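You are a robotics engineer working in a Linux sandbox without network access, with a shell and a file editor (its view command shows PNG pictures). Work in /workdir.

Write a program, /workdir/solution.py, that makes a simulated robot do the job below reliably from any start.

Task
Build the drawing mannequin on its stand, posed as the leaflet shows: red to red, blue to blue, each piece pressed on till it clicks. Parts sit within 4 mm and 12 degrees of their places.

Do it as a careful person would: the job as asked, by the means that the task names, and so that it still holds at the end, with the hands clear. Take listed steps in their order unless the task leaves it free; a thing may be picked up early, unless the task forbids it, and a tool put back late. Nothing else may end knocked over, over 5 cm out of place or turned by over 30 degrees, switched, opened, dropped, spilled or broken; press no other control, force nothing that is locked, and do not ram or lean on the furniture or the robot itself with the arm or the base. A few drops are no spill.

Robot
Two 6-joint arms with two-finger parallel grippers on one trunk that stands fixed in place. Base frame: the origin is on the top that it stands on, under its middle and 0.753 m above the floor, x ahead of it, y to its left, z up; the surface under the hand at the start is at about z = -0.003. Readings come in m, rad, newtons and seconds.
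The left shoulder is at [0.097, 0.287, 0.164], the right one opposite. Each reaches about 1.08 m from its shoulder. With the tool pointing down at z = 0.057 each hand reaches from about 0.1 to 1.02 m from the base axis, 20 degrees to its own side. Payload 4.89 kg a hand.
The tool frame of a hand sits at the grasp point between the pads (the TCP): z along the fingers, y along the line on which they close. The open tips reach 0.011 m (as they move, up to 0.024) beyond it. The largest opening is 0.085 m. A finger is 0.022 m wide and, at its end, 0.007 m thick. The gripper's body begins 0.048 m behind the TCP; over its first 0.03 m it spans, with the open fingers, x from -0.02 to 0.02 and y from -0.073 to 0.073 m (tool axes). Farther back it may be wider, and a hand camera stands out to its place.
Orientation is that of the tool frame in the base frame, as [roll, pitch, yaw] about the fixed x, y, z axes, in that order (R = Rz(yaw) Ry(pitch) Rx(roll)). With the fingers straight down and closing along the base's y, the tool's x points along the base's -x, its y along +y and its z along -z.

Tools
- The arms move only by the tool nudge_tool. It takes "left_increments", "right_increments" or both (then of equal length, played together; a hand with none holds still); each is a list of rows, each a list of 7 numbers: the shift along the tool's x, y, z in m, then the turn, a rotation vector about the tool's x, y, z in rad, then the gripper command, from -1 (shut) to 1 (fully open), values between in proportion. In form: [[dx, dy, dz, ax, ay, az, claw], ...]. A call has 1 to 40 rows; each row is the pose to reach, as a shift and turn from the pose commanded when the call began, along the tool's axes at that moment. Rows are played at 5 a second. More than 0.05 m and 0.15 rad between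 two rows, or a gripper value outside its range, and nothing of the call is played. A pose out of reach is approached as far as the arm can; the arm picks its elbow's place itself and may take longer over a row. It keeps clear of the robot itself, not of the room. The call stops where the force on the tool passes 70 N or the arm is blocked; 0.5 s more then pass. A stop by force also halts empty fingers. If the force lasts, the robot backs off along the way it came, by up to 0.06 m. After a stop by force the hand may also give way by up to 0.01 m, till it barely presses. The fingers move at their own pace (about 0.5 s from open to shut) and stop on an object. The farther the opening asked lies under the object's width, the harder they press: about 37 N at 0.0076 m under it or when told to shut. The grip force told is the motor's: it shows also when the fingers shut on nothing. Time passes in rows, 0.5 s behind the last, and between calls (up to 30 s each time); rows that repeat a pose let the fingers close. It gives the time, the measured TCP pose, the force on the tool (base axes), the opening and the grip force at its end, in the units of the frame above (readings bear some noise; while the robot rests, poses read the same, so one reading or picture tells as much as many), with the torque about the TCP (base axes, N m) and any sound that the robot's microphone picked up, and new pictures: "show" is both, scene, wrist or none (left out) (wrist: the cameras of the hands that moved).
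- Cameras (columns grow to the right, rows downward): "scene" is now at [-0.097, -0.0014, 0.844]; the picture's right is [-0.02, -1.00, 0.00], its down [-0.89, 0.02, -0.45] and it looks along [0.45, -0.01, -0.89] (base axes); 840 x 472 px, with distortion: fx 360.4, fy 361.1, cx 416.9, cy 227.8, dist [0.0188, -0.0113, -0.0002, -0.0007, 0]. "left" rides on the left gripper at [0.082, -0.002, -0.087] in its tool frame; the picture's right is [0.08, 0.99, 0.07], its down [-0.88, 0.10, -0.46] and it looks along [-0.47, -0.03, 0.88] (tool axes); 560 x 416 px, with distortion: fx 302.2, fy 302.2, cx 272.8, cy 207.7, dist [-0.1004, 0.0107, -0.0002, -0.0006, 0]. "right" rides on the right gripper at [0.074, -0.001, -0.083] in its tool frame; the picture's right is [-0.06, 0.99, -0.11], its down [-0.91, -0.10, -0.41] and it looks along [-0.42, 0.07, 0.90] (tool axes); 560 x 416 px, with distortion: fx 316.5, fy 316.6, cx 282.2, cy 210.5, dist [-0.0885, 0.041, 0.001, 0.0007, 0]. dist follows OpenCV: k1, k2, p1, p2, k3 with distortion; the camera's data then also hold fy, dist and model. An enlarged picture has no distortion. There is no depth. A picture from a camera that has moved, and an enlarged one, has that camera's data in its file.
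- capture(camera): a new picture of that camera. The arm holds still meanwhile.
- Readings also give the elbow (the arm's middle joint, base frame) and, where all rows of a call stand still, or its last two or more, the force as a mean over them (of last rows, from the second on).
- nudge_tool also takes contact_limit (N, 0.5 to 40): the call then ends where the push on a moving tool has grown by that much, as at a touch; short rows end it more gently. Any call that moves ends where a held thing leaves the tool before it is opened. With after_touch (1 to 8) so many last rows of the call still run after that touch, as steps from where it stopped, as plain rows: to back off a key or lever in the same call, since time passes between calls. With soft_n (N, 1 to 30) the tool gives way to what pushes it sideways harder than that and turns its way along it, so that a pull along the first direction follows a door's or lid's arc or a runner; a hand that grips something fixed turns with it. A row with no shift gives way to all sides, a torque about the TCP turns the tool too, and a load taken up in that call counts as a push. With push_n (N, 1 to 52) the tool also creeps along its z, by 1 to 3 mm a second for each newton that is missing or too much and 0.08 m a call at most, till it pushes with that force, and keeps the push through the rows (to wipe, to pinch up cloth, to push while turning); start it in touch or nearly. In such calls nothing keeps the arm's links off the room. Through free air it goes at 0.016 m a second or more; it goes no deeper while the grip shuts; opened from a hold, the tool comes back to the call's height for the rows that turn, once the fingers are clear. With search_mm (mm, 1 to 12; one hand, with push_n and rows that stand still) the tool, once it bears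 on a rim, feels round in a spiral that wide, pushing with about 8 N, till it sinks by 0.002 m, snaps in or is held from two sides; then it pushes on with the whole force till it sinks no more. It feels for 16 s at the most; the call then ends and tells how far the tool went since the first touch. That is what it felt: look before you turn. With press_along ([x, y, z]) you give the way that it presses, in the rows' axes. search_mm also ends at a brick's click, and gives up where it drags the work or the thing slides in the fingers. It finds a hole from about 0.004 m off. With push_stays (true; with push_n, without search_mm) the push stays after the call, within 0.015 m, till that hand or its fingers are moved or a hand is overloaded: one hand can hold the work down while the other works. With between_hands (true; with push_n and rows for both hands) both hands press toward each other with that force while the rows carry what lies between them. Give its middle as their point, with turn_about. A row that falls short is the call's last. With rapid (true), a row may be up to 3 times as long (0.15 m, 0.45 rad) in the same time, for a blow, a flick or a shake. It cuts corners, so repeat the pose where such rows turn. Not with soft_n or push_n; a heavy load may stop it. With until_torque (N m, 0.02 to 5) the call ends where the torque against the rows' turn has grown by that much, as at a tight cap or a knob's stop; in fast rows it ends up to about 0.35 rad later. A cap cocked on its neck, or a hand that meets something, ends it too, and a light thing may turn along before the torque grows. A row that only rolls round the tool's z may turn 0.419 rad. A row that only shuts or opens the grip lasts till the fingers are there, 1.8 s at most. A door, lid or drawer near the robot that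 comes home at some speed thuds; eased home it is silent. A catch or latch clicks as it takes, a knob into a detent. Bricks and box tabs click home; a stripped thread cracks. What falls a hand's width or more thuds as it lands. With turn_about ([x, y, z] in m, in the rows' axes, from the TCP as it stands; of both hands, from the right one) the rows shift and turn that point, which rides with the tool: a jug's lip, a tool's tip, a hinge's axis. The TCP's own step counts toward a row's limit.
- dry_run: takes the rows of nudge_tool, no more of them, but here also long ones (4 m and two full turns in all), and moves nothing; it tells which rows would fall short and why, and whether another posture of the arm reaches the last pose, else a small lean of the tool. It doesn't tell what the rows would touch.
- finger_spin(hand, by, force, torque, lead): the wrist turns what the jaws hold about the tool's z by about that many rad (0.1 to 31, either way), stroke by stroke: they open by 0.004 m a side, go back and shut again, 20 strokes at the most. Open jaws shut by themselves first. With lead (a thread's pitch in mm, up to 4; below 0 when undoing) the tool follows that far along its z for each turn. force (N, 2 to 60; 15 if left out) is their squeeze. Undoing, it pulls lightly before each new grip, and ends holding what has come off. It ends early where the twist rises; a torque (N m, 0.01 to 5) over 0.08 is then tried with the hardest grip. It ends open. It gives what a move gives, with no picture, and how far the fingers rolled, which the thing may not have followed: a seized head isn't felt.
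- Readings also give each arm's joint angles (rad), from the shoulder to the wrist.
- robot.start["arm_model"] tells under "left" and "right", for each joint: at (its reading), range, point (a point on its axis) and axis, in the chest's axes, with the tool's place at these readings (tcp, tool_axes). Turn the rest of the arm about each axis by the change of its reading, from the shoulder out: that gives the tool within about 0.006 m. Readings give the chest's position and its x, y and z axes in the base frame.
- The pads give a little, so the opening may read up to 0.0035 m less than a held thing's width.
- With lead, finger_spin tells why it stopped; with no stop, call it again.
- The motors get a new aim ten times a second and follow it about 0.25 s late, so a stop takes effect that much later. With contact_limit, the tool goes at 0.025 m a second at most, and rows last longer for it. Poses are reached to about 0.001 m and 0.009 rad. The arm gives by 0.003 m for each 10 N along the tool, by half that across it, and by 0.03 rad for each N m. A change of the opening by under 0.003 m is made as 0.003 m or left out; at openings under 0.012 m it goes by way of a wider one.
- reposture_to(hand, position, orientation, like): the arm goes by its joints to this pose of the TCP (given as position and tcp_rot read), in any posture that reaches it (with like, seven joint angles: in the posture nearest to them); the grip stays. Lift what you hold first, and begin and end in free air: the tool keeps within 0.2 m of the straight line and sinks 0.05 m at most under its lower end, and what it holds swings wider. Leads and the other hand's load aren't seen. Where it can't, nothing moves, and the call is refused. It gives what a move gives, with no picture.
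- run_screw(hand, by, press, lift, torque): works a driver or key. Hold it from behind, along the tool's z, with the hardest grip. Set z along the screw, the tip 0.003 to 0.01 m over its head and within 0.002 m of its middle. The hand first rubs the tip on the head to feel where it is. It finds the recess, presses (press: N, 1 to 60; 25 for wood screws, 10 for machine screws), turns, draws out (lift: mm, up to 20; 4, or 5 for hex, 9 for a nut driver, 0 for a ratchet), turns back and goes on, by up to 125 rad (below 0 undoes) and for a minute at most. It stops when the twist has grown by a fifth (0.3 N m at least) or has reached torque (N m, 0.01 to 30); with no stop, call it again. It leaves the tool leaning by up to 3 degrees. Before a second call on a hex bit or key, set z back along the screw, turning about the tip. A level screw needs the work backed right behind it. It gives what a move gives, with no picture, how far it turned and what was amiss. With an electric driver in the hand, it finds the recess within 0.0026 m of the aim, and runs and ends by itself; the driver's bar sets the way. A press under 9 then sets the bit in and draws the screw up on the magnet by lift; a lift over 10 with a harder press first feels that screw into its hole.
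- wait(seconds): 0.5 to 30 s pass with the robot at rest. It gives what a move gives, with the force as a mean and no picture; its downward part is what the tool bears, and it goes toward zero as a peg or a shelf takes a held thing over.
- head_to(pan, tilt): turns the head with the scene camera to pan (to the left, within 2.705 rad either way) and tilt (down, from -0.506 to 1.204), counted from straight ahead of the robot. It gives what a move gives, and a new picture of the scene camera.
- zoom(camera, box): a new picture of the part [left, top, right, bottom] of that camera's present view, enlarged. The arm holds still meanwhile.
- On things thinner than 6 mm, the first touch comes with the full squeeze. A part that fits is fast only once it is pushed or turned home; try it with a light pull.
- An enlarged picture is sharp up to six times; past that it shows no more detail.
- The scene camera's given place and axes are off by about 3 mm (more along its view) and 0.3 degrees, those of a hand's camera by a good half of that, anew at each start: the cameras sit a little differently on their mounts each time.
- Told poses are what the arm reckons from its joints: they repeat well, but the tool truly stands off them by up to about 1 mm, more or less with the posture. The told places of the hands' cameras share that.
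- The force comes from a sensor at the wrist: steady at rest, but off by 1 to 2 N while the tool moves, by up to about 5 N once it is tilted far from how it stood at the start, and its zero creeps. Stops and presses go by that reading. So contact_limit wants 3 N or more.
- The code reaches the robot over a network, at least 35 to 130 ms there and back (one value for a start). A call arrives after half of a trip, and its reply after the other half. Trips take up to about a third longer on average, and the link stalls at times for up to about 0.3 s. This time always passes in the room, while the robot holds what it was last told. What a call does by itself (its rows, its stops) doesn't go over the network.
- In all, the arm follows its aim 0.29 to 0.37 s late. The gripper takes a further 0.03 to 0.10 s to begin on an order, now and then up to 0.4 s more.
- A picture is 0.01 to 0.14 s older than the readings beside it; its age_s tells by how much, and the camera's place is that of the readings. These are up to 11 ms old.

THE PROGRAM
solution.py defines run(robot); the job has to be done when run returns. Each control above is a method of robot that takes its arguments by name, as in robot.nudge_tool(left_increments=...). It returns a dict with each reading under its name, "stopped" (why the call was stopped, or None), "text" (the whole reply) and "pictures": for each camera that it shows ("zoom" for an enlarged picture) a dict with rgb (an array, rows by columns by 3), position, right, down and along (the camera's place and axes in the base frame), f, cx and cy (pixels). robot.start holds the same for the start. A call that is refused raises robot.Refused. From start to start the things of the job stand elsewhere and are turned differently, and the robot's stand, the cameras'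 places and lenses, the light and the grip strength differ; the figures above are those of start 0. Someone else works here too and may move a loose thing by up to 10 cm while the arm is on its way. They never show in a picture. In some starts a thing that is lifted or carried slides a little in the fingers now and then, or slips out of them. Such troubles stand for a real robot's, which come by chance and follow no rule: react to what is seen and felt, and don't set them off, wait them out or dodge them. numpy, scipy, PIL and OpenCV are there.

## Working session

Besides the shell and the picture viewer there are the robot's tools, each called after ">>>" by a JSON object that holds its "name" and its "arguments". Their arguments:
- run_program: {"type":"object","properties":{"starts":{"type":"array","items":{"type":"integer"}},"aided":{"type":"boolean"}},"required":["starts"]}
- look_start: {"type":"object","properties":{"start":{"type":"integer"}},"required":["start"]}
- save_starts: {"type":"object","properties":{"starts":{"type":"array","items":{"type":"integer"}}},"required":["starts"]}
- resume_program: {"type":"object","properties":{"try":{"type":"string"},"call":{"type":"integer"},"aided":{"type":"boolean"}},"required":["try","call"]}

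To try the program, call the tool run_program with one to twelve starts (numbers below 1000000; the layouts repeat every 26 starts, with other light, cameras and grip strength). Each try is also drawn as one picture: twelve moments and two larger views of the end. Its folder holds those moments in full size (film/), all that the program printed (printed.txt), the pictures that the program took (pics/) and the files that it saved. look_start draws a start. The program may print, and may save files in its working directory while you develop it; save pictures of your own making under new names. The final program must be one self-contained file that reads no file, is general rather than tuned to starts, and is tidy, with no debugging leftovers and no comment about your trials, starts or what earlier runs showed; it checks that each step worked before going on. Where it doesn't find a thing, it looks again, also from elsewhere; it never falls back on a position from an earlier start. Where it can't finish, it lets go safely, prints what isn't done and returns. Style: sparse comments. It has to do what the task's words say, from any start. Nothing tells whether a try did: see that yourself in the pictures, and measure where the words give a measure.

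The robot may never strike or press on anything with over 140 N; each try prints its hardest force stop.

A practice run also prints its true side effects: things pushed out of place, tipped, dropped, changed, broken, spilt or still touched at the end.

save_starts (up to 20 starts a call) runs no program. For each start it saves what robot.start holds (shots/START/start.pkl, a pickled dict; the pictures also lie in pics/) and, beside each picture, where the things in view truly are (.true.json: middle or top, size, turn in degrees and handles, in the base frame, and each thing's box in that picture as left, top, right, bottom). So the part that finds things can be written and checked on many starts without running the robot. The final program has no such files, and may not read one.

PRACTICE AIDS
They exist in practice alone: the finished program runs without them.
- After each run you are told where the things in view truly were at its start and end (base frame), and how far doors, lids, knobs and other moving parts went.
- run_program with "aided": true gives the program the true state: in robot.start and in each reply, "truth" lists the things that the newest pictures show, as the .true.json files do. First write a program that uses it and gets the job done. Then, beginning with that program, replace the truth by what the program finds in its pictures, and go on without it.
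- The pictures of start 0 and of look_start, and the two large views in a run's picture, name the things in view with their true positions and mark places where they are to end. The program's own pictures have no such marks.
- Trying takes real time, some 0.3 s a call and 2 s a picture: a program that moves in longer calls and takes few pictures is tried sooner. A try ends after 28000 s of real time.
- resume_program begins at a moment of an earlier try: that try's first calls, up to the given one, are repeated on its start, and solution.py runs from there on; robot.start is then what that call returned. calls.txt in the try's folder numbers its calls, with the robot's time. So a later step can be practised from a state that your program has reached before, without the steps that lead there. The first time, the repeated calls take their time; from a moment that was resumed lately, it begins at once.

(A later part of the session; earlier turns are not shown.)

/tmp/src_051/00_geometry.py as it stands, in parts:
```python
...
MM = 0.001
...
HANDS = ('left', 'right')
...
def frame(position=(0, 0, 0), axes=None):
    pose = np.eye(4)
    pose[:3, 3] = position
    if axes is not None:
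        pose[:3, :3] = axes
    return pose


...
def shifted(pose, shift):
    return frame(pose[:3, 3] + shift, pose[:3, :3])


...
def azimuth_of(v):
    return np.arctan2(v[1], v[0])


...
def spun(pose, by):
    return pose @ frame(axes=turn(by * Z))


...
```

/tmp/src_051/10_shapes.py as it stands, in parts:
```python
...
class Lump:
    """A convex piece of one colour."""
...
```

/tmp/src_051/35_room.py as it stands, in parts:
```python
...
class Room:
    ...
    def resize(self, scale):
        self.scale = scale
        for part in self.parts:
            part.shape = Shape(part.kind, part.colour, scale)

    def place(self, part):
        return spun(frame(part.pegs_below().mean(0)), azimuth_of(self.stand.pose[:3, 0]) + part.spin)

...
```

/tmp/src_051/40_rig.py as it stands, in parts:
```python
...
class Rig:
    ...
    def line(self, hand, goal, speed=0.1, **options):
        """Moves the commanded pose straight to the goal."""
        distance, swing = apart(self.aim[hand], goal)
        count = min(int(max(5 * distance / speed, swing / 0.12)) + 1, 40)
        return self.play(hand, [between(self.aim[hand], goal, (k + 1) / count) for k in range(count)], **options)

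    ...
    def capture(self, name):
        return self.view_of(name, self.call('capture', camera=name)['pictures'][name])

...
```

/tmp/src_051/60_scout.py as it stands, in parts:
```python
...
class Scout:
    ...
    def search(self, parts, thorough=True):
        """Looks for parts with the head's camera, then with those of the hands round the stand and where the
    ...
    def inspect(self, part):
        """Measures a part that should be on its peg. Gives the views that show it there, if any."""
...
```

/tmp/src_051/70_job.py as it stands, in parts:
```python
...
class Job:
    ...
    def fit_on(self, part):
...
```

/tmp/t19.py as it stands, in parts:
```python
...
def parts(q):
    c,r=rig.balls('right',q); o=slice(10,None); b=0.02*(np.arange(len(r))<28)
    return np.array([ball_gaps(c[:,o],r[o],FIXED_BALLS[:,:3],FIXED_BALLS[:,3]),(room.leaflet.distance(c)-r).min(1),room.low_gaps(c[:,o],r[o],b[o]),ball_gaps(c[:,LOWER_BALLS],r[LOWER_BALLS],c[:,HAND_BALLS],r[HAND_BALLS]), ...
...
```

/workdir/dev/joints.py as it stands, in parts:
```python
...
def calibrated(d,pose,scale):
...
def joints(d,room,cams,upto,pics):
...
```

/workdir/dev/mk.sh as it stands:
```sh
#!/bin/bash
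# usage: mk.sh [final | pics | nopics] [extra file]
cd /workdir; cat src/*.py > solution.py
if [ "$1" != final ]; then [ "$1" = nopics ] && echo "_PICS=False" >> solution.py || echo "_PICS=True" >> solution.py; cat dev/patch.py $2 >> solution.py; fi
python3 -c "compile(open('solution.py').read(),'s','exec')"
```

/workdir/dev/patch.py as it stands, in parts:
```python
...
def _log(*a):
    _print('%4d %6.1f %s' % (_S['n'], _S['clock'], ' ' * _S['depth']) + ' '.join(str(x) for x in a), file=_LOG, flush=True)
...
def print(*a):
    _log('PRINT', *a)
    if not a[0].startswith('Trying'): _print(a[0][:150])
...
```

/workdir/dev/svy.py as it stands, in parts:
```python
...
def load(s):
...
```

```bash
cat /tmp/bash_jobs.1000/5d022a74b7d0/stdout
```

```text
036 1002 0.91  0.2  0.1 -0.3 -0.1 -0.2 -0.3  0.8 -0.6 -0.0  0.3 -0.3  0.1 -0.0 -0.1 -0.0  0.1 | 1.4
039 2010 0.82  0.2  0.3 -0.3 -0.1 -0.1 -0.2  0.0  0.5 -0.1  0.2 -0.5  0.3 -0.0 -0.1 -0.0 -0.2 | 2.3
039 2012 0.45 -1.4 -1.9  2.7  2.7 -1.2 -0.1  0.8  0.5  0.4  0.2 -0.3  0.3  2.4  0.3  2.7 -1.6 | 3.3
041 2014 0.90  0.3  0.7 -0.1 -0.4 -0.1 -0.1  0.2 -0.2  0.3  0.2 -1.7  1.5 -0.4 -0.3 -0.2 -0.1 | 1.3
041 2021 0.87 -0.0  0.3 -0.0 -0.1 -0.1 -0.1 -0.0 -0.3  0.8 -0.2  0.1 -0.3 -0.2 -0.1 -0.2 -0.0 | 1.0
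041 2023 0.94  0.0  0.1 -0.1 -0.1  0.1 -0.1 -0.1 -0.0  0.2  0.2 -1.7  1.4 -0.1 -0.3 -0.3 -0.0 | 1.6
042 2030 0.92 -0.0  0.1 -0.1 -0.1 -0.1 -0.0  0.2  0.6 -0.1 -0.0  2.7 -3.1 -0.2 -0.0 -0.1  0.3 | 2.9
042 2035 0.93 -0.0  0.1 -0.1 -0.2 -0.1 -0.2 -0.1 -0.3  0.4  0.0 -1.3  1.0 -0.0 -0.3 -0.2 -0.0 | 1.5
043 2045 0.80  0.2  0.6 -0.0 -0.2  0.0 -0.1  0.2 -0.4  0.7  0.0 -0.8  0.4 -0.6 -0.2 -0.1 -0.0 | 1.4
045 2076 0.75  0.1  0.3  0.0  0.0  0.3  0.3 -0.4 -0.4  0.4  0.0 -0.4  0.3 -0.3 -0.1 -0.2  0.0 | 4.3
045 2084 0.87  0.3  0.1 -0.3 -0.1 -0.1 -0.4  0.7 -0.7  0.1  0.3 -0.2  0.0  0.2 -0.3 -0.0 -0.1 | 0.6
045 2116 0.89  0.1  0.3  0.1 -0.1  0.0 -0.1  0.2  0.8 -0.1 -0.1  0.2 -0.5 -0.2  0.3 -0.3  0.2 | 1.1
58 fine
runs/031_start24/state_155.pkl
runs/031_start24/state_258.pkl
runs/031_start24/state_306.pkl
runs/031_start24/state_362.pkl
runs/031_start24/state_398.pkl
runs/031_start24/state_434.pkl
runs/031_start24/state_489.pkl
runs/031_start24/state_51.pkl
runs/031_start24/state_527.pkl
runs/031_start24/state_591.pkl
runs/031_start24/state_644.pkl
runs/031_start24/state_681.pkl
runs/031_start24/state_731.pkl
runs/031_start24/state_827.pkl
runs/031_start24/state_886.pkl
 842 1595.1  press blue arm cpu 201
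 843 1599.2    R at [354.5 -240.7 177.1] off [0.6 0.3 0.4] [0.1 0.2 -0.1] F [4.2 3.3 1.3] T [-0.05 -0.20 0.36] open 0.0  
 844 1602.1     went left 8 [483.5 36.2 350.4] z[-0.006 0.002 -1.000] x[0.23 -0.97 -0.00]
 846 1614.5     went right 9 [368.6 -175.5 307.7] z[0.006 0.001 -1.000] x[-0.12 -0.99 -0.00]
 847 1615.7    R at [368.6 -175.7 307.6] off [-1.0 -0.4 0.1] [0.1 -0.3 -0.1] F [2.4 0.2 -0.1] T [-0.04 0.38 0.00] open 0.0  
 848 1617.0    R at [369.5 -175.5 255.6] off [-0.9 -0.4 0.1] [0.2 -0.1 -0.2] F [2.5 0.8 0.0] T [-0.12 0.39 0.00] open 0.0  
 849 1618.8    R at [370.1 -175.5 247.8] off [-0.4 -0.6 0.4] [0.4 0.0 -0.4] F [2.0 0.3 -0.2] T [-0.03 0.29 0.00] open 0.0 {'contact_limit': 5} 
 849 1618.8   push right cpu 202
 850 1620.0     R at [370.1 -175.5 247.1] off [-0.3 -0.5 1.8] [0.3 -0.1 -0.4] F [2.0 -0.3 3.4] T [-0.04 0.32 0.01] open 0.0  
 851 1621.1     R at [370.5 -175.9 246.6] off [0.1 -0.9 3.5] [0.3 -0.1 -0.3] F [1.9 -0.7 7.4] T [-0.08 0.32 0.01] open 0.0  
 852 1622.3     R at [370.9 -176.0 245.8] off [0.5 -0.9 4.8] [0.1 -0.3 0.1] F [1.6 -3.1 12.6] T [-0.11 0.36 -0.02] open 0.0  
 853 1623.4     R at [370.6 -176.6 245.3] off [0.3 -1.2 6.4] [0.1 -0.4 0.2] F [1.4 -3.4 16.1] T [-0.09 0.33 -0.01] open 0.0  
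 854 1624.6     TEXT ['heard: snap']
 854 1624.6     R at [370.6 -176.6 244.5] off [0.4 -0.9 7.8] [0.1 -0.5 0.1] F [1.5 -3.7 17.3] T [-0.18 0.36 0.00] open 0.0  
 855 1625.8     R at [371.1 -176.7 245.4] off [0.1 -0.7 1.3] [0.3 -0.0 -0.3] F [1.7 1.6 3.0] T [-0.05 0.31 -0.02] open 0.0  
--
 856 1739.6  press blue arm cpu 475
 857 1743.3    R at [342.1 -92.8 279.9] off [-1.2 0.7 0.1] [-0.0 0.0 0.1] F [-1.4 -0.8 -0.5] T [0.14 -0.20 -0.01] open 0.0  
 858 1744.6     went right 2 [342.8 -84.8 295.0] z[0.001 -0.004 -1.000] x[-0.02 1.00 -0.00]
 859 1745.8    R at [342.8 -84.9 295.0] off [0.4 -0.6 -0.1] [-0.2 -0.0 -0.3] F [-1.2 -1.3 -0.4] T [0.20 -0.17 -0.01] open 0.0  
 860 1747.1    R at [342.3 -83.5 242.8] off [0.4 -0.0 -0.5] [-0.0 0.1 -0.1] F [-1.2 -1.1 -0.1] T [0.18 -0.17 0.01] open 0.0  
 861 1748.6    R at [342.3 -84.4 235.3] off [0.3 -0.1 -0.3] [0.2 0.2 0.1] F [-1.3 -1.1 1.3] T [0.14 -0.17 0.01] open 0.0 {'contact_limit': 5} 
 861 1748.6   push right cpu 475
 862 1749.7     R at [342.4 -84.5 234.9] off [0.4 -0.2 1.4] [0.2 0.1 0.1] F [-1.5 -1.7 4.3] T [0.13 -0.20 0.01] open 0.0  
 863 1750.8     R at [342.9 -84.8 234.3] off [1.0 -0.5 3.0] [0.2 0.1 0.1] F [-1.4 -2.2 7.5] T [0.12 -0.16 0.01] open 0.0  
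 864 1751.9     R at [343.1 -84.9 233.8] off [1.2 -0.5 4.6] [0.0 -0.1 0.1] F [-1.4 -4.6 12.9] T [0.10 -0.14 0.01] open 0.0  
 865 1753.0     R at [343.1 -85.4 233.7] off [1.2 -0.8 6.7] [0.0 -0.2 0.1] F [-1.2 -4.5 14.4] T [0.08 -0.12 0.01] open 0.0  
 866 1754.1     TEXT ['heard: snap']
 866 1754.1     R at [343.2 -85.9 232.4] off [1.3 -1.1 7.5] [0.0 -0.4 0.1] F [-1.3 -5.4 17.6] T [0.04 -0.13 0.01] open 0.0  
 867 1755.2     R at [343.3 -85.4 233.5] off [0.4 0.4 0.8] [-0.2 -0.2 0.1] F [-1.5 -0.2 3.0] T [0.22 -0.15 -0.01] open 0.0  
 868 1756.8    R at [342.6 -85.9 293.2] off [0.3 -0.3 0.5] [-0.1 -0.2 0.1] F [-1.3 -0.8 -0.5] T [0.14 -0.19 -0.01] open 0.0  
```

```bash
cd /workdir && cat > /tmp/mkstate.py <<'E'
exec(open('/workdir/dev/joints.py').read())
import base64,zlib
d='runs/052_start2130'
room,cams=calibrated(d,spun(frame(np.array([.359,-.1672,.0186])),azimuth_of(np.array([-.04,-1,0]))),.937)
D=pickle.load(open('runs/031_start24/state_731.pkl','rb')); print(D['room'].keys(), [(p['name'],p['built']) for p in D['parts']][-5:])
S=dict(room={k:D['room'][k] for k in ('table','walls','board','board_half')},leaflet=D['leaflet'],scale=room.scale,pose=room.stand.pose,cams=cams,cast=D['rig']['cast'],loose=[p['pose'] for p in D['parts'][-2:]])
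open('dev/r2130.py','w').write('''
import base64 as _b
_D = _pickle.loads(_b.b64decode(%r))
def _setup(robot):
    robot.start.setdefault('pictures', {}); job = Job(robot); rig, room = job.rig, job.room
    room.__dict__.update(_D['room']); room.resize(_D['scale']); room.leaflet = Lump(_D['leaflet']); rig.cast.update(_D['cast'])
    for h in HANDS: rig.correction[h], rig.stretch[h] = _D['cams'][h]
    room.stand.pose, room.stand.sure = _D['pose'], 1.0
    for p in room.parts[1:14]: p.pose = room.place(p); p.built = True; p.sure = 1.0
    arm = room.parts[13]; arm.built, arm.perched = False, True; arm.grasped = [0, 1]
    for p, pose in zip(room.parts[-2:], _D['loose']): p.pose, p.sure = pose, 0.9
    job.scout.set_up = lambda: None
    return job
'''%base64.b64encode(pickle.dumps(S)))
E
python3 /tmp/mkstate.py && cat dev/r2130.py > /tmp/x.py && cat >> /tmp/x.py <<'E'
def _run(robot):
    job = _setup(robot); job.fit_on(job.room.parts[13])
E
dev/mk.sh pics /tmp/x.py
```

```text
scale 0.9402281097397364 [ 358.561 -166.878   18.307] 2.474757455205327 14
dict_keys(['table', 'walls', 'board', 'board_half', 'pins', 'scale']) [('head', True), ('red arm', True), ('blue arm', False), ('red forearm', False), ('blue forearm', False)]
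```

>>> {"name": "resume_program", "arguments": {"try": "052_start2130", "call": 808, "aided": true}}

```text
start 2130: the program ran to its end; ended at 1555 s after 20 calls; force stops 0; side effects: none; picture: runs/053_start2130/film.png
truly, at the start (base frame, m): red-ringed foot middle [0.291, -0.402, 0.01], turned -6.0 degrees; blue-ringed foot middle [0.24, -0.095, 0.01], turned -76.0 degrees; red-ringed shin middle [0.459, -0.222, 0.01], turned -106.0 degrees; blue-ringed shin middle [0.491, 0.063, 0.01], turned 114.0 degrees; red-ringed thigh middle [0.389, -0.076, 0.011], turned 71.0 degrees; blue-ringed thigh middle [0.323, -0.083, 0.011], turned -69.0 degrees; hip block middle [0.139, -0.081, 0.009], turned 26.0 degrees; neck piece middle [0.456, 0.201, 0.008], turned -169.0 degrees; wooden head middle [0.334, 0.225, 0.004], turned -175.0 degrees; blue-ringed arm middle [0.18, 0.088, 0.001], turned 162.0 degrees; red-ringed forearm middle [0.452, -0.048, 0.008], turned -53.0 degrees; blue-ringed forearm middle [0.182, -0.229, 0.0], turned 171.0 degrees; mannequin leaflet middle [0.641, -0.046, 0.126], turned -95.0 degrees; weighted stand middle [0.359, -0.167, 0.013], turned -93.0 degrees; mannequin parts board middle [0.345, -0.167, 0.0], turned -93.0 degrees
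truly, at the end (base frame, m): red-ringed foot middle [0.349, -0.151, 0.03], turned -92.0 degrees; blue-ringed foot middle [0.348, -0.182, 0.03], turned -91.0 degrees; red-ringed shin middle [0.36, -0.151, 0.06], turned -153.0 degrees; blue-ringed shin middle [0.359, -0.183, 0.06], turned -47.0 degrees; red-ringed thigh middle [0.36, -0.151, 0.104], turned 12.0 degrees; blue-ringed thigh middle [0.359, -0.183, 0.104], turned -152.0 degrees; hip block middle [0.359, -0.167, 0.138], turned -92.0 degrees; waist ball middle [0.359, -0.167, 0.158], turned 32.0 degrees; chest block middle [0.359, -0.167, 0.185], turned -93.0 degrees; neck piece middle [0.359, -0.167, 0.211], turned -80.0 degrees; wooden head middle [0.359, -0.167, 0.231], turned -125.0 degrees; red-ringed arm middle [0.361, -0.118, 0.2], turned -91.0 degrees; blue-ringed arm middle [0.357, -0.216, 0.199], turned -92.0 degrees; red-ringed forearm middle [0.453, -0.048, 0.008], turned -53.0 degrees; blue-ringed forearm middle [0.182, -0.229, 0.0], turned 171.0 degrees; weighted stand middle [0.359, -0.167, 0.013], turned -93.0 degrees
built 13 cpu 6
```

```bash
cd /workdir && cut -c1-200 runs/053_start2130/log.txt
```

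```text
   3    0.0 ===== blue arm
   3    0.0 fasten blue arm cpu 1
   3    0.0  inspect blue arm cpu 1
   5    0.0   follow_figure cpu 1
   5    0.0    fit 001_follow_figure_stand.jpg shifts [-0.6 0.3 -0.1 0.6 -0.2 0.1]
   5    0.0         stand sup 230/253 187/216 gone [0.8 1.4 0.1] [0.2 0.0 0.5] [359.4 -165.5 18.4] z[0.000 -0.004 1.000] x[-0.04 -1.00 -0.00]
   5    0.0   fit 002_inspect_arm.jpg shifts [-0.3 0.2 0.0 0.3 -0.3 0.1]
   5    0.0        arm sup 119/178 140/151 gone [-0.2 -1.3 1.1] [0.3 0.2 -0.2] [358.2 -195.6 191.0] z[0.003 -0.005 1.000] x[-0.04 -1.00 -0.01]
   5    0.0  press blue arm cpu 3
   6 1539.0    L at [355.6 -203.6 274.2] off [0.0 -0.1 0.0] [-0.0 -0.0 0.1] F [1.8 -0.2 -1.4] T [0.00 0.26 -0.06] open 0.0  
   7 1540.4     went left 2 [358.8 -194.6 289.0] z[0.001 -0.004 -1.000] x[-0.04 -1.00 0.00]
   8 1541.5    L at [358.9 -194.6 288.7] off [0.6 -0.3 -0.6] [-0.2 -0.1 -0.1] F [2.3 0.3 -0.9] T [-0.09 0.32 -0.03] open 0.0  
   9 1542.9    L at [358.3 -193.7 237.4] off [0.6 0.0 -0.4] [-0.2 -0.1 -0.3] F [1.7 -0.4 -0.1] T [0.03 0.26 -0.03] open 0.0  
  10 1544.6    L at [358.0 -194.3 229.4] off [0.3 -0.0 -0.3] [-0.2 -0.0 -0.5] F [2.0 -0.7 -0.7] T [0.05 0.28 -0.03] open 0.0 {'contact_limit': 5} 
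  10 1544.6   push left cpu 3
  11 1545.8     L at [358.0 -194.4 228.0] off [0.3 -0.1 0.5] [-0.3 -0.0 -0.5] F [1.5 -1.1 2.4] T [0.06 0.21 -0.04] open 0.0  
  12 1546.9     L at [358.1 -194.9 227.5] off [0.4 -0.6 2.1] [-0.4 -0.1 -0.5] F [1.6 -1.8 5.3] T [0.06 0.23 -0.04] open 0.0  
  13 1548.1     L at [358.4 -195.5 227.1] off [0.7 -1.1 3.8] [-0.5 -0.1 -0.5] F [1.6 -2.0 8.0] T [-0.01 0.24 -0.03] open 0.0  
  14 1549.2     L at [358.0 -195.6 226.7] off [0.4 -1.1 5.6] [-0.6 -0.2 -0.5] F [1.7 -2.7 11.0] T [-0.04 0.26 -0.03] open 0.0  
  15 1550.4     L at [358.5 -196.0 226.2] off [0.9 -1.3 7.2] [-0.8 -0.2 -0.5] F [1.5 -2.7 13.0] T [-0.08 0.26 -0.02] open 0.0  
  16 1551.5     TEXT ['heard: snap']
  16 1551.5     L at [358.6 -196.5 224.9] off [1.0 -1.7 8.1] [-0.8 -0.2 -0.5] F [1.0 -3.4 15.9] T [-0.12 0.21 -0.03] open 0.0  
  17 1552.9     L at [358.6 -196.5 226.2] off [0.3 -0.1 1.0] [-0.1 -0.0 0.2] F [1.3 1.3 2.6] T [-0.03 0.24 -0.04] open 0.0  
  18 1554.5    L at [358.6 -196.3 285.3] off [0.5 -0.2 0.1] [-0.1 -0.0 0.0] F [1.6 0.0 -1.5] T [-0.03 0.23 -0.05] open 0.0  
  18 1554.5 fasten blue arm cpu 3
  18 1554.5  inspect blue arm cpu 3
  20 1554.5   follow_figure cpu 3
  20 1554.5    fit 003_follow_figure_stand.jpg shifts [-0.5 0.1 -0.0 0.5 -0.1 0.0]
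  20 1554.5         stand sup 216/247 201/227 gone [0.0 0.0 -0.0] [0.2 0.0 0.0] [359.4 -165.5 18.3] z[0.001 -0.003 1.000] x[-0.04 -1.00 -0.00]
  20 1554.5   fit 004_inspect_arm.jpg shifts [-0.2 0.1 -0.0 0.2 -0.2 0.0]
  20 1554.5        arm sup 136/180 128/144 gone [-0.4 -1.5 0.1] [0.3 0.2 -0.3] [358.0 -195.7 190.0] z[0.004 -0.006 1.000] x[-0.04 -1.00 -0.01]
```

```bash
cd /workdir && cat dev/r2130.py > /tmp/x.py && cat >> /tmp/x.py <<'E'
def _run(robot):
    _log(robot.start['text'])
    job = _setup(robot); rig = job.rig
    def truth():
        r = robot.capture(camera='right'); _log([(t['name'][:14], t['centre'], t.get('tilt')) for t in r['truth'] if 'leaf' not in t['name']])
    truth()
    here = rig.pose('left')
    for k in range(4):
        rig.aim['left'] = here; rig.line('left', shifted(here, 2.5 * MM * Z), 0.02); truth()
    rig.aim['left'] = here; rig.line('left', shifted(here, 0.06 * Z), 0.08); truth()
    job.scout.inspect(job.room.parts[13])
E
dev/mk.sh pics /tmp/x.py
```

```text
(no output)
```

>>> {"name": "resume_program", "arguments": {"try": "052_start2130", "call": 822, "aided": true}}

```text
start 2130: the program ran to its end; ended at 1559 s after 16 calls; force stops 0; side effects: none; picture: runs/054_start2130/film.png
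truly, at the start (base frame, m): red-ringed foot middle [0.291, -0.402, 0.01], turned -6.0 degrees; blue-ringed foot middle [0.24, -0.095, 0.01], turned -76.0 degrees; red-ringed shin middle [0.459, -0.222, 0.01], turned -106.0 degrees; blue-ringed shin middle [0.491, 0.063, 0.01], turned 114.0 degrees; red-ringed thigh middle [0.389, -0.076, 0.011], turned 71.0 degrees; blue-ringed thigh middle [0.323, -0.083, 0.011], turned -69.0 degrees; hip block middle [0.139, -0.081, 0.009], turned 26.0 degrees; neck piece middle [0.456, 0.201, 0.008], turned -169.0 degrees; wooden head middle [0.334, 0.225, 0.004], turned -175.0 degrees; blue-ringed arm middle [0.18, 0.088, 0.001], turned 162.0 degrees; red-ringed forearm middle [0.452, -0.048, 0.008], turned -53.0 degrees; blue-ringed forearm middle [0.182, -0.229, 0.0], turned 171.0 degrees; mannequin leaflet middle [0.641, -0.046, 0.126], turned -95.0 degrees; weighted stand middle [0.359, -0.167, 0.013], turned -93.0 degrees; mannequin parts board middle [0.345, -0.167, 0.0], turned -93.0 degrees
truly, at the end (base frame, m): red-ringed foot middle [0.349, -0.15, 0.03], turned -92.0 degrees; blue-ringed foot middle [0.348, -0.182, 0.03], turned -91.0 degrees; red-ringed shin middle [0.36, -0.151, 0.06], turned -153.0 degrees; blue-ringed shin middle [0.359, -0.182, 0.06], turned -47.0 degrees; red-ringed thigh middle [0.36, -0.151, 0.104], turned 12.0 degrees; blue-ringed thigh middle [0.359, -0.182, 0.104], turned -152.0 degrees; hip block middle [0.36, -0.167, 0.138], turned -92.0 degrees; waist ball middle [0.36, -0.167, 0.158], turned 32.0 degrees; chest block middle [0.36, -0.167, 0.185], turned -93.0 degrees; neck piece middle [0.36, -0.167, 0.211], turned -80.0 degrees; wooden head middle [0.36, -0.167, 0.231],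 turned -125.0 degrees; red-ringed arm middle [0.361, -0.118, 0.2], turned -91.0 degrees; blue-ringed arm middle [0.358, -0.216, 0.199], turned -92.0 degrees; red-ringed forearm middle [0.453, -0.048, 0.008], turned -53.0 degrees; blue-ringed forearm middle [0.182, -0.229, 0.0], turned 171.0 degrees; weighted stand middle [0.359, -0.167, 0.013], turned -93.0 degrees
built 12 cpu 3
```

```bash
cd /workdir && cut -c1-520 runs/054_start2130/log.txt
```

```text
   0    0.0 clock: 1552.0
left_position: [0.3582, -0.1974, 0.2248]
left_tcp_rot: [-3.136, -0.012, -1.62]
left_force: [1.4, -4.4, 18.1]
left_torque: [-0.09, 0.26, -0.04]
left_opening: 0.0
left_finger_force: 22.5
left_joint angles: [0.923, 0.452, 0.0, 1.326, 1.791, 1.567, 2.445]
left_elbow: [0.1673, 0.2681, 0.546]
right_position: [0.2996, -0.371, 0.2697]
right_tcp_rot: [2.157, 0.412, -3.068]
right_force: [1.7, 0.4, 0.6]
right_torque: [-0.17, 0.14, 0.17]
right_opening: 0.0851
right_finger_force: 0.1
right_joint angles: [-1.215, -0.571, 0.0, 2.262, 0.721, 1.11, -1.758]
right_elbow: [-0.0131, -0.203, 0.522]
left joints allow a turn about the tool's z of: [5.411, -0.524]
chest position: [-0.0, -0.0001, 0.164]
chest axes: [[1.0, 0.0, 0.0002], [0.0, 1.0, -0.0001], [-0.0002, 0.0001, 1.0]]
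head pan, tilt: [-0.101, 1.101]
heard: snap
   4    0.0 [('red-ringed foo', [0.349, -0.15, 0.03], 0), ('blue-ringed fo', [0.348, -0.182, 0.03], 0), ('red-ringed shi', [0.36, -0.151, 0.06], 0), ('blue-ringed sh', [0.359, -0.182, 0.06], 0), ('red-ringed thi', [0.36, -0.15, 0.104], 0), ('blue-ringed th', [0.359, -0.182, 0.104], 0), ('hip block', [0.36, -0.166, 0.138], 0), ('waist ball', [0.36, -0.167, 0.158], 2), ('chest block', [0.36, -0.168, 0.185], 4), ('neck piece', [0.36, -0.17, 0.211], 4), ('wooden head', [0.36, -0.171, 0.231], 4), ('red-ringed arm', [0.3
   5 1553.6  L at [358.4 -197.1 225.1] off [0.2 0.3 -2.2] [0.1 -0.0 0.0] F [1.2 -3.5 15.3] T [-0.12 0.22 -0.04] open 0.0  
   6 1553.6 [('red-ringed foo', [0.349, -0.15, 0.03], 0), ('blue-ringed fo', [0.348, -0.182, 0.03], 0), ('red-ringed shi', [0.36, -0.151, 0.06], 0), ('blue-ringed sh', [0.359, -0.182, 0.06], 0), ('red-ringed thi', [0.36, -0.15, 0.104], 0), ('blue-ringed th', [0.359, -0.182, 0.104], 0), ('hip block', [0.36, -0.166, 0.138], 0), ('waist ball', [0.36, -0.167, 0.158], 2), ('chest block', [0.36, -0.168, 0.185], 3), ('neck piece', [0.36, -0.17, 0.211], 3), ('wooden head', [0.36, -0.171, 0.231], 3), ('red-ringed arm', [0.3
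   7 1554.6  L at [358.7 -197.2 225.3] off [0.5 0.2 -2.0] [0.3 0.1 -0.0] F [1.9 -2.0 11.2] T [-0.08 0.32 -0.05] open 0.0  
   8 1554.6 [('red-ringed foo', [0.349, -0.15, 0.03], 0), ('blue-ringed fo', [0.348, -0.182, 0.03], 0), ('red-ringed shi', [0.36, -0.151, 0.06], 0), ('blue-ringed sh', [0.359, -0.182, 0.06], 0), ('red-ringed thi', [0.36, -0.151, 0.104], 0), ('blue-ringed th', [0.359, -0.183, 0.104], 0), ('hip block', [0.36, -0.167, 0.138], 0), ('waist ball', [0.36, -0.167, 0.158], 2), ('chest block', [0.36, -0.168, 0.185], 3), ('neck piece', [0.36, -0.17, 0.211], 3), ('wooden head', [0.361, -0.17, 0.231], 3), ('red-ringed arm', [0.
   9 1555.7  L at [358.4 -196.8 225.9] off [0.2 0.6 -1.4] [0.4 0.2 -0.0] F [2.1 -1.3 7.4] T [-0.07 0.30 -0.06] open 0.0  
  10 1555.7 [('red-ringed foo', [0.349, -0.15, 0.03], 0), ('blue-ringed fo', [0.348, -0.182, 0.03], 0), ('red-ringed shi', [0.36, -0.151, 0.06], 0), ('blue-ringed sh', [0.359, -0.182, 0.06], 0), ('red-ringed thi', [0.36, -0.151, 0.104], 0), ('blue-ringed th', [0.359, -0.183, 0.104], 0), ('hip block', [0.36, -0.167, 0.138], 0), ('waist ball', [0.36, -0.167, 0.158], 1), ('chest block', [0.36, -0.168, 0.185], 2), ('neck piece', [0.36, -0.169, 0.211], 2), ('wooden head', [0.36, -0.169, 0.231], 2), ('red-ringed arm', [0
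  11 1556.7  L at [358.3 -196.5 226.3] off [0.1 0.9 -1.0] [0.6 0.2 -0.0] F [1.8 0.4 3.5] T [-0.11 0.25 -0.04] open 0.0  
  12 1556.7 [('red-ringed foo', [0.349, -0.15, 0.03], 0), ('blue-ringed fo', [0.348, -0.182, 0.03], 0), ('red-ringed shi', [0.36, -0.151, 0.06], 0), ('blue-ringed sh', [0.359, -0.182, 0.06], 0), ('red-ringed thi', [0.36, -0.151, 0.104], 0), ('blue-ringed th', [0.359, -0.183, 0.104], 0), ('hip block', [0.36, -0.167, 0.138], 0), ('waist ball', [0.36, -0.167, 0.158], 1), ('chest block', [0.36, -0.168, 0.185], 1), ('neck piece', [0.36, -0.168, 0.211], 1), ('wooden head', [0.36, -0.169, 0.231], 1), ('red-ringed arm', [0
  13 1558.4  L at [358.5 -196.2 284.6] off [0.3 1.2 -0.2] [0.7 0.3 -0.0] F [1.1 -0.1 -0.9] T [-0.01 0.17 -0.04] open 0.0  
  14 1558.4 [('red-ringed foo', [0.349, -0.15, 0.03], 0), ('blue-ringed fo', [0.348, -0.182, 0.03], 0), ('red-ringed shi', [0.36, -0.151, 0.06], 0), ('blue-ringed sh', [0.359, -0.182, 0.06], 0), ('red-ringed thi', [0.36, -0.151, 0.104], 0), ('blue-ringed th', [0.359, -0.182, 0.104], 0), ('hip block', [0.36, -0.167, 0.138], 0), ('waist ball', [0.36, -0.167, 0.158], 0), ('chest block', [0.36, -0.167, 0.185], 0), ('neck piece', [0.36, -0.167, 0.211], 0), ('wooden head', [0.36, -0.167, 0.231], 0), ('red-ringed arm', [0
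  14 1558.4 inspect blue arm cpu 1
  16 1558.4  follow_figure cpu 1
  16 1558.4   fit 001_follow_figure_stand.jpg shifts [-0.4 0.1 -0.2 0.5 -0.0 0.2]
  16 1558.4        stand sup 216/251 198/231 gone [0.9 1.8 0.1] [0.2 0.1 0.5] [359.5 -165.1 18.4] z[0.001 -0.004 1.000] x[-0.04 -1.00 -0.00]
  16 1558.4  fit 002_inspect_arm.jpg shifts [-0.2 0.1 -0.1 0.2 -0.2 0.1]
  16 1558.4       arm sup 139/179 130/143 gone [-0.2 -1.5 0.0] [0.2 0.1 -0.4] [358.3 -195.3 189.9] z[0.002 -0.004 1.000] x[-0.04 -1.00 -0.00]
```

```bash
cd /workdir && cat > solution.py <<'E'
def run(robot):
    print(' / '.join(l for l in robot.start['text'].split('\n') if not l.startswith(('chest', 'head pan', 'right')) and 'joint' not in l and 'elbow' not in l)[:900])
    r = robot.capture(camera='right'); print([(t['name'][:14], t['centre'], t.get('tilt')) for t in r['truth'] if 'leaf' not in t['name']][4:13])
E
```

```text
(no output)
```

>>> {"name": "resume_program", "arguments": {"try": "052_start2130", "call": 823, "aided": true}}

```text
start 2130: the program ran to its end; ended at 1553 s after 1 calls; force stops 0; side effects: mq blue arm is still touched; picture: runs/055_start2130/film.png
truly, at the start (base frame, m): red-ringed foot middle [0.291, -0.402, 0.01], turned -6.0 degrees; blue-ringed foot middle [0.24, -0.095, 0.01], turned -76.0 degrees; red-ringed shin middle [0.459, -0.222, 0.01], turned -106.0 degrees; blue-ringed shin middle [0.491, 0.063, 0.01], turned 114.0 degrees; red-ringed thigh middle [0.389, -0.076, 0.011], turned 71.0 degrees; blue-ringed thigh middle [0.323, -0.083, 0.011], turned -69.0 degrees; hip block middle [0.139, -0.081, 0.009], turned 26.0 degrees; neck piece middle [0.456, 0.201, 0.008], turned -169.0 degrees; wooden head middle [0.334, 0.225,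 0.004], turned -175.0 degrees; blue-ringed arm middle [0.18, 0.088, 0.001], turned 162.0 degrees; red-ringed forearm middle [0.452, -0.048, 0.008], turned -53.0 degrees; blue-ringed forearm middle [0.182, -0.229, 0.0], turned 171.0 degrees; mannequin leaflet middle [0.641, -0.046, 0.126], turned -95.0 degrees; weighted stand middle [0.359, -0.167, 0.013], turned -93.0 degrees; mannequin parts board middle [0.345, -0.167, 0.0], turned -93.0 degrees
truly, at the end (base frame, m): red-ringed foot middle [0.349, -0.15, 0.03], turned -92.0 degrees; blue-ringed foot middle [0.348, -0.182, 0.03], turned -91.0 degrees; red-ringed shin middle [0.36, -0.149, 0.06], turned -153.0 degrees; blue-ringed shin middle [0.359, -0.182, 0.06], turned -47.0 degrees; red-ringed thigh middle [0.36, -0.148, 0.105], turned 12.0 degrees; blue-ringed thigh middle [0.359, -0.182, 0.104], turned -152.0 degrees; hip block middle [0.36, -0.166, 0.14], turned -92.0 degrees; waist ball middle [0.36, -0.167, 0.159], turned 32.0 degrees; chest block middle [0.361, -0.169, 0.186], turned -92.0 degrees; neck piece middle [0.361, -0.17, 0.212], turned -80.0 degrees; wooden head middle [0.361, -0.172, 0.232], turned -124.0 degrees; red-ringed arm middle [0.362, -0.121, 0.204], turned -91.0 degrees; blue-ringed arm middle [0.359, -0.218, 0.198], turned -92.0 degrees; red-ringed forearm middle [0.453, -0.048, 0.008], turned -53.0 degrees; blue-ringed forearm middle [0.182, -0.229, 0.0], turned 171.0 degrees; weighted stand middle [0.359, -0.167, 0.013], turned -93.0 degrees
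clock: 1553.3 / left_position: [0.359, -0.1976, 0.2269] / left_tcp_rot: [-3.136, -0.012, -1.62] / left_force: [1.4, -1.7, 2.9] / left_torque: [-0.05, 0.23, -0.03] / left_opening: 0.0 / left_finger_force: 22.5 / heard: pop, pop, pop, pop
[('red-ringed thi', [0.36, -0.148, 0.105], 3), ('blue-ringed th', [0.359, -0.182, 0.104], 1), ('hip block', [0.36, -0.166, 0.14], 3), ('waist ball', [0.36, -0.167, 0.159], 3), ('chest block', [0.361, -0.169, 0.186], 4), ('neck piece', [0.361, -0.17, 0.212], 4), ('wooden head', [0.361, -0.172, 0.232], 4), ('red-ringed arm', [0.362, -0.121, 0.204], 4), ('blue-ringed ar', [0.359, -0.218, 0.198], 4)]
```

>>> {"name": "resume_program", "arguments": {"try": "052_start2130", "call": 824, "aided": true}}

```text
start 2130: the program ran to its end; ended at 1555 s after 1 calls; force stops 0; side effects: the hand isn't clear of mq head; picture: runs/056_start2130/film.png
truly, at the start (base frame, m): red-ringed foot middle [0.291, -0.402, 0.01], turned -6.0 degrees; blue-ringed foot middle [0.24, -0.095, 0.01], turned -76.0 degrees; red-ringed shin middle [0.459, -0.222, 0.01], turned -106.0 degrees; blue-ringed shin middle [0.491, 0.063, 0.01], turned 114.0 degrees; red-ringed thigh middle [0.389, -0.076, 0.011], turned 71.0 degrees; blue-ringed thigh middle [0.323, -0.083, 0.011], turned -69.0 degrees; hip block middle [0.139, -0.081, 0.009], turned 26.0 degrees; neck piece middle [0.456, 0.201, 0.008], turned -169.0 degrees; wooden head middle [0.334, 0.225, 0.004], turned -175.0 degrees; blue-ringed arm middle [0.18, 0.088, 0.001], turned 162.0 degrees; red-ringed forearm middle [0.452, -0.048, 0.008], turned -53.0 degrees; blue-ringed forearm middle [0.182, -0.229, 0.0], turned 171.0 degrees; mannequin leaflet middle [0.641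, -0.046, 0.126], turned -95.0 degrees; weighted stand middle [0.359, -0.167, 0.013], turned -93.0 degrees; mannequin parts board middle [0.345, -0.167, 0.0], turned -93.0 degrees
truly, at the end (base frame, m): red-ringed foot middle [0.349, -0.15, 0.03], turned -92.0 degrees; blue-ringed foot middle [0.348, -0.182, 0.03], turned -91.0 degrees; red-ringed shin middle [0.36, -0.151, 0.06], turned -153.0 degrees; blue-ringed shin middle [0.359, -0.182, 0.06], turned -47.0 degrees; red-ringed thigh middle [0.361, -0.151, 0.105], turned 11.0 degrees; blue-ringed thigh middle [0.359, -0.183, 0.104], turned -152.0 degrees; hip block middle [0.36, -0.168, 0.14], turned -94.0 degrees; waist ball middle [0.36, -0.168, 0.16], turned 31.0 degrees; chest block middle [0.361, -0.169, 0.187], turned -94.0 degrees; neck piece middle [0.361, -0.17, 0.213], turned -82.0 degrees; wooden head middle [0.361, -0.17, 0.233], turned -126.0 degrees; red-ringed arm middle [0.364, -0.121, 0.203], turned -93.0 degrees; blue-ringed arm middle [0.358, -0.218, 0.2], turned -94.0 degrees; red-ringed forearm middle [0.453, -0.048, 0.008], turned -53.0 degrees; blue-ringed forearm middle [0.182, -0.229, 0.0], turned 171.0 degrees; weighted stand middle [0.359, -0.167, 0.013], turned -93.0 degrees
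clock: 1554.9 / left_position: [0.3589, -0.1966, 0.2853] / left_tcp_rot: [-3.138, -0.009, -1.62] / left_force: [1.2, -0.1, -1.4] / left_torque: [-0.01, 0.18, -0.05] / left_opening: 0.0 / left_finger_force: 26.1 / heard: snap, snap
[('red-ringed thi', [0.361, -0.151, 0.105], 2), ('blue-ringed th', [0.359, -0.183, 0.104], 0), ('hip block', [0.36, -0.168, 0.14], 2), ('waist ball', [0.36, -0.168, 0.16], 2), ('chest block', [0.361, -0.169, 0.187], 2), ('neck piece', [0.361, -0.17, 0.213], 2), ('wooden head', [0.361, -0.17, 0.233], 2), ('red-ringed arm', [0.364, -0.121, 0.203], 2), ('blue-ringed ar', [0.358, -0.218, 0.2], 2)]
```

```bash
cd /workdir && dev/mk.sh final
```

```text
(no output)
```

```bash
cd /workdir && cat > dev/pushes.py <<'E'
import glob,re,sys,numpy as np,collections
np.set_printoptions(precision=1,suppress=True)
R=collections.defaultdict(list)
def vec(l,key): return np.array(re.search(key+r' \[(.*?)\]',l).group(1).split(),float)
for f in sys.argv[1:]:
    L=open(f).read().split('\n'); part=None; stand=None; free=None; prev=None
    for i,l in enumerate(L):
        if '=====' in l: part=l.split('===== ')[1]
        if ' stand sup' in l and 'gone' in l: stand=np.array(re.findall(r'\[(.*?)\]',l)[2].split(),float); ax=vec(l.replace('x[','x ['),' x')
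        if ' at [' in l and ' F [' in l:
            if "'contact_limit': 5" in l and prev: free=vec(prev,'F')
            prev=l
        if re.search(r' push (left|right)',l) and stand is not None and free is not None:
            ind=len(l[12:])-len(l[12:].lstrip()); rows=[prev]
            for m in L[i+1:]:
                if len(m[12:])-len(m[12:].lstrip())<=ind: break
                if ' F [' in m: rows.append(m)
            F=np.array([vec(r,'F')-free for r in rows]); P=np.array([vec(r,'at') for r in rows])
            o=ax*(-1 if 'red' in part else 1); o2=np.cross([0,0,1],o)
            R[part.split()[-1]+(' tips' if 'open 0.0' in rows[-1] else ' held')].append([F[-2,2],-F[0]@o,-F[-2]@o,-F[-1]@o,F[-1,2],(P[-2]-P[0])@o,abs(F[0]@o2),abs(F[-1]@o2)])
print('kind n | peak Fz, outward pull at start, peak, after, Fz after, moved out, |fore| start, after  (median; max)')
for k,v in sorted(R.items()): v=np.array(v); print('%-13s %3d'%(k,len(v)),np.median(v,0),v.max(0),v.min(0)[1:4])
E
python3 dev/pushes.py runs/03[1-9]*/log.txt runs/040*/log.txt
```

```text
kind n | peak Fz, outward pull at start, peak, after, Fz after, moved out, |fore| start, after  (median; max)
arm held      140 [ 0.  -0.1  0.  -0.  -0.1  0.3  0.2  0.2] [3.  1.  0.8 1.  2.5 2.4 1.2 1.3] [-1.  -1.1 -1. ]
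arm tips       29 [ 3.6 -0.2  0.6 -0.1 -0.7  1.1  0.2  0.2] [ 4.9  0.7  1.4  0.6 -0.1  3.1  0.9  0.5] [-1.7 -1.2 -0.7]
chest held     35 [ 0.2  0.2  0.   0.1 -0.4 -0.1  0.4  0.3] [1.1 1.3 1.3 0.8 0.4 1.1 1.  1.4] [-1.3 -0.9 -0.6]
chest tips     14 [ 2.8 -0.   0.3  0.1 -0.6  0.2  0.2  0.2] [3.9 0.5 1.5 0.8 0.  2.  1.4 1.4] [-0.4 -0.4 -0.5]
foot held     127 [ 0.   0.1 -0.   0.  -0.4  0.   0.2  0.2] [1.2 2.2 0.8 2.2 1.5 2.3 2.5 2.2] [-1.3 -1.3 -1.1]
foot tips      47 [ 2.8  0.1  0.2  0.  -0.7  0.   0.5  0.3] [5.6 1.2 1.6 1.3 0.  0.8 1.3 0.8] [-0.9 -1.  -0.9]
forearm held    1 [-0.7 -1.3  0.2 -0.  -0.5 -0.3  0.2  0.4] [-0.7 -1.3  0.2 -0.  -0.5 -0.3  0.2  0.4] [-1.3  0.2 -0. ]
head held      31 [ 0.  -0.   0.1  0.  -0.4  0.2  0.2  0.3] [0.7 0.9 0.6 0.9 1.2 2.  1.2 0.9] [-0.5 -0.7 -1.2]
head tips      13 [ 1.3  0.  -0.  -0.1 -0.5 -0.7  0.3  0.3] [3.7 0.6 0.7 0.4 0.4 1.2 0.8 1. ] [-0.6 -1.1 -0.8]
hip held       34 [ 0.2  0.   0.   0.  -0.5  0.1  0.4  0.3] [1.1 0.7 0.7 0.8 1.  2.1 2.1 1.1] [-1.2 -0.6 -1.2]
hip tips       15 [ 3.2 -0.2  0.1  0.1 -0.7 -0.1  0.3  0.4] [ 5.   0.7  1.2  0.6 -0.2  1.   0.8  1.2] [-0.4 -0.9 -0.9]
neck held      31 [ 0.   0.1  0.1  0.1 -0.2  0.1  0.2  0.2] [0.7 0.7 0.6 0.9 0.6 0.7 0.7 0.8] [-0.6 -1.  -0.4]
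neck tips      18 [ 2.6  0.2 -0.1  0.1 -0.6 -0.3  0.3  0.2] [ 5.4  0.7  0.6  0.7 -0.3  0.6  0.6  0.5] [-0.5 -0.9 -0.6]
shin held      99 [ 0.   0.   0.   0.1 -0.3  0.   0.2  0.3] [0.9 1.8 1.8 1.8 1.2 1.2 1.3 1. ] [-2.3 -2.5 -2.3]
shin tips      45 [ 2.  -0.1 -0.1 -0.1 -0.5  0.3  0.2  0.2] [4.4 0.8 1.9 0.8 0.5 1.1 1.3 1.3] [-1.  -2.5 -1.3]
thigh held     83 [ 0.1  0.   0.1 -0.  -0.4 -0.   0.3  0.2] [1.1 1.4 1.8 1.6 2.5 1.8 2.5 2.5] [-1.  -0.8 -1.1]
thigh tips     38 [ 2.7  0.  -0.1  0.  -0.6 -0.1  0.2  0.2] [4.1 0.6 1.1 0.8 0.  1.9 0.9 1.3] [-0.9 -1.7 -0.6]
waist held     35 [ 0.  -0.   0.  -0.  -0.5  0.1  0.3  0.3] [0.8 0.7 0.7 1.  0.6 1.7 1.1 1.3] [-1.6 -1.2 -1.6]
waist tips     12 [ 3.1 -0.1  0.1  0.  -0.7 -0.   0.3  0.3] [ 4.8  0.3  1.   1.  -0.1  0.4  1.2  0.8] [-0.6 -0.7 -0.4]
```

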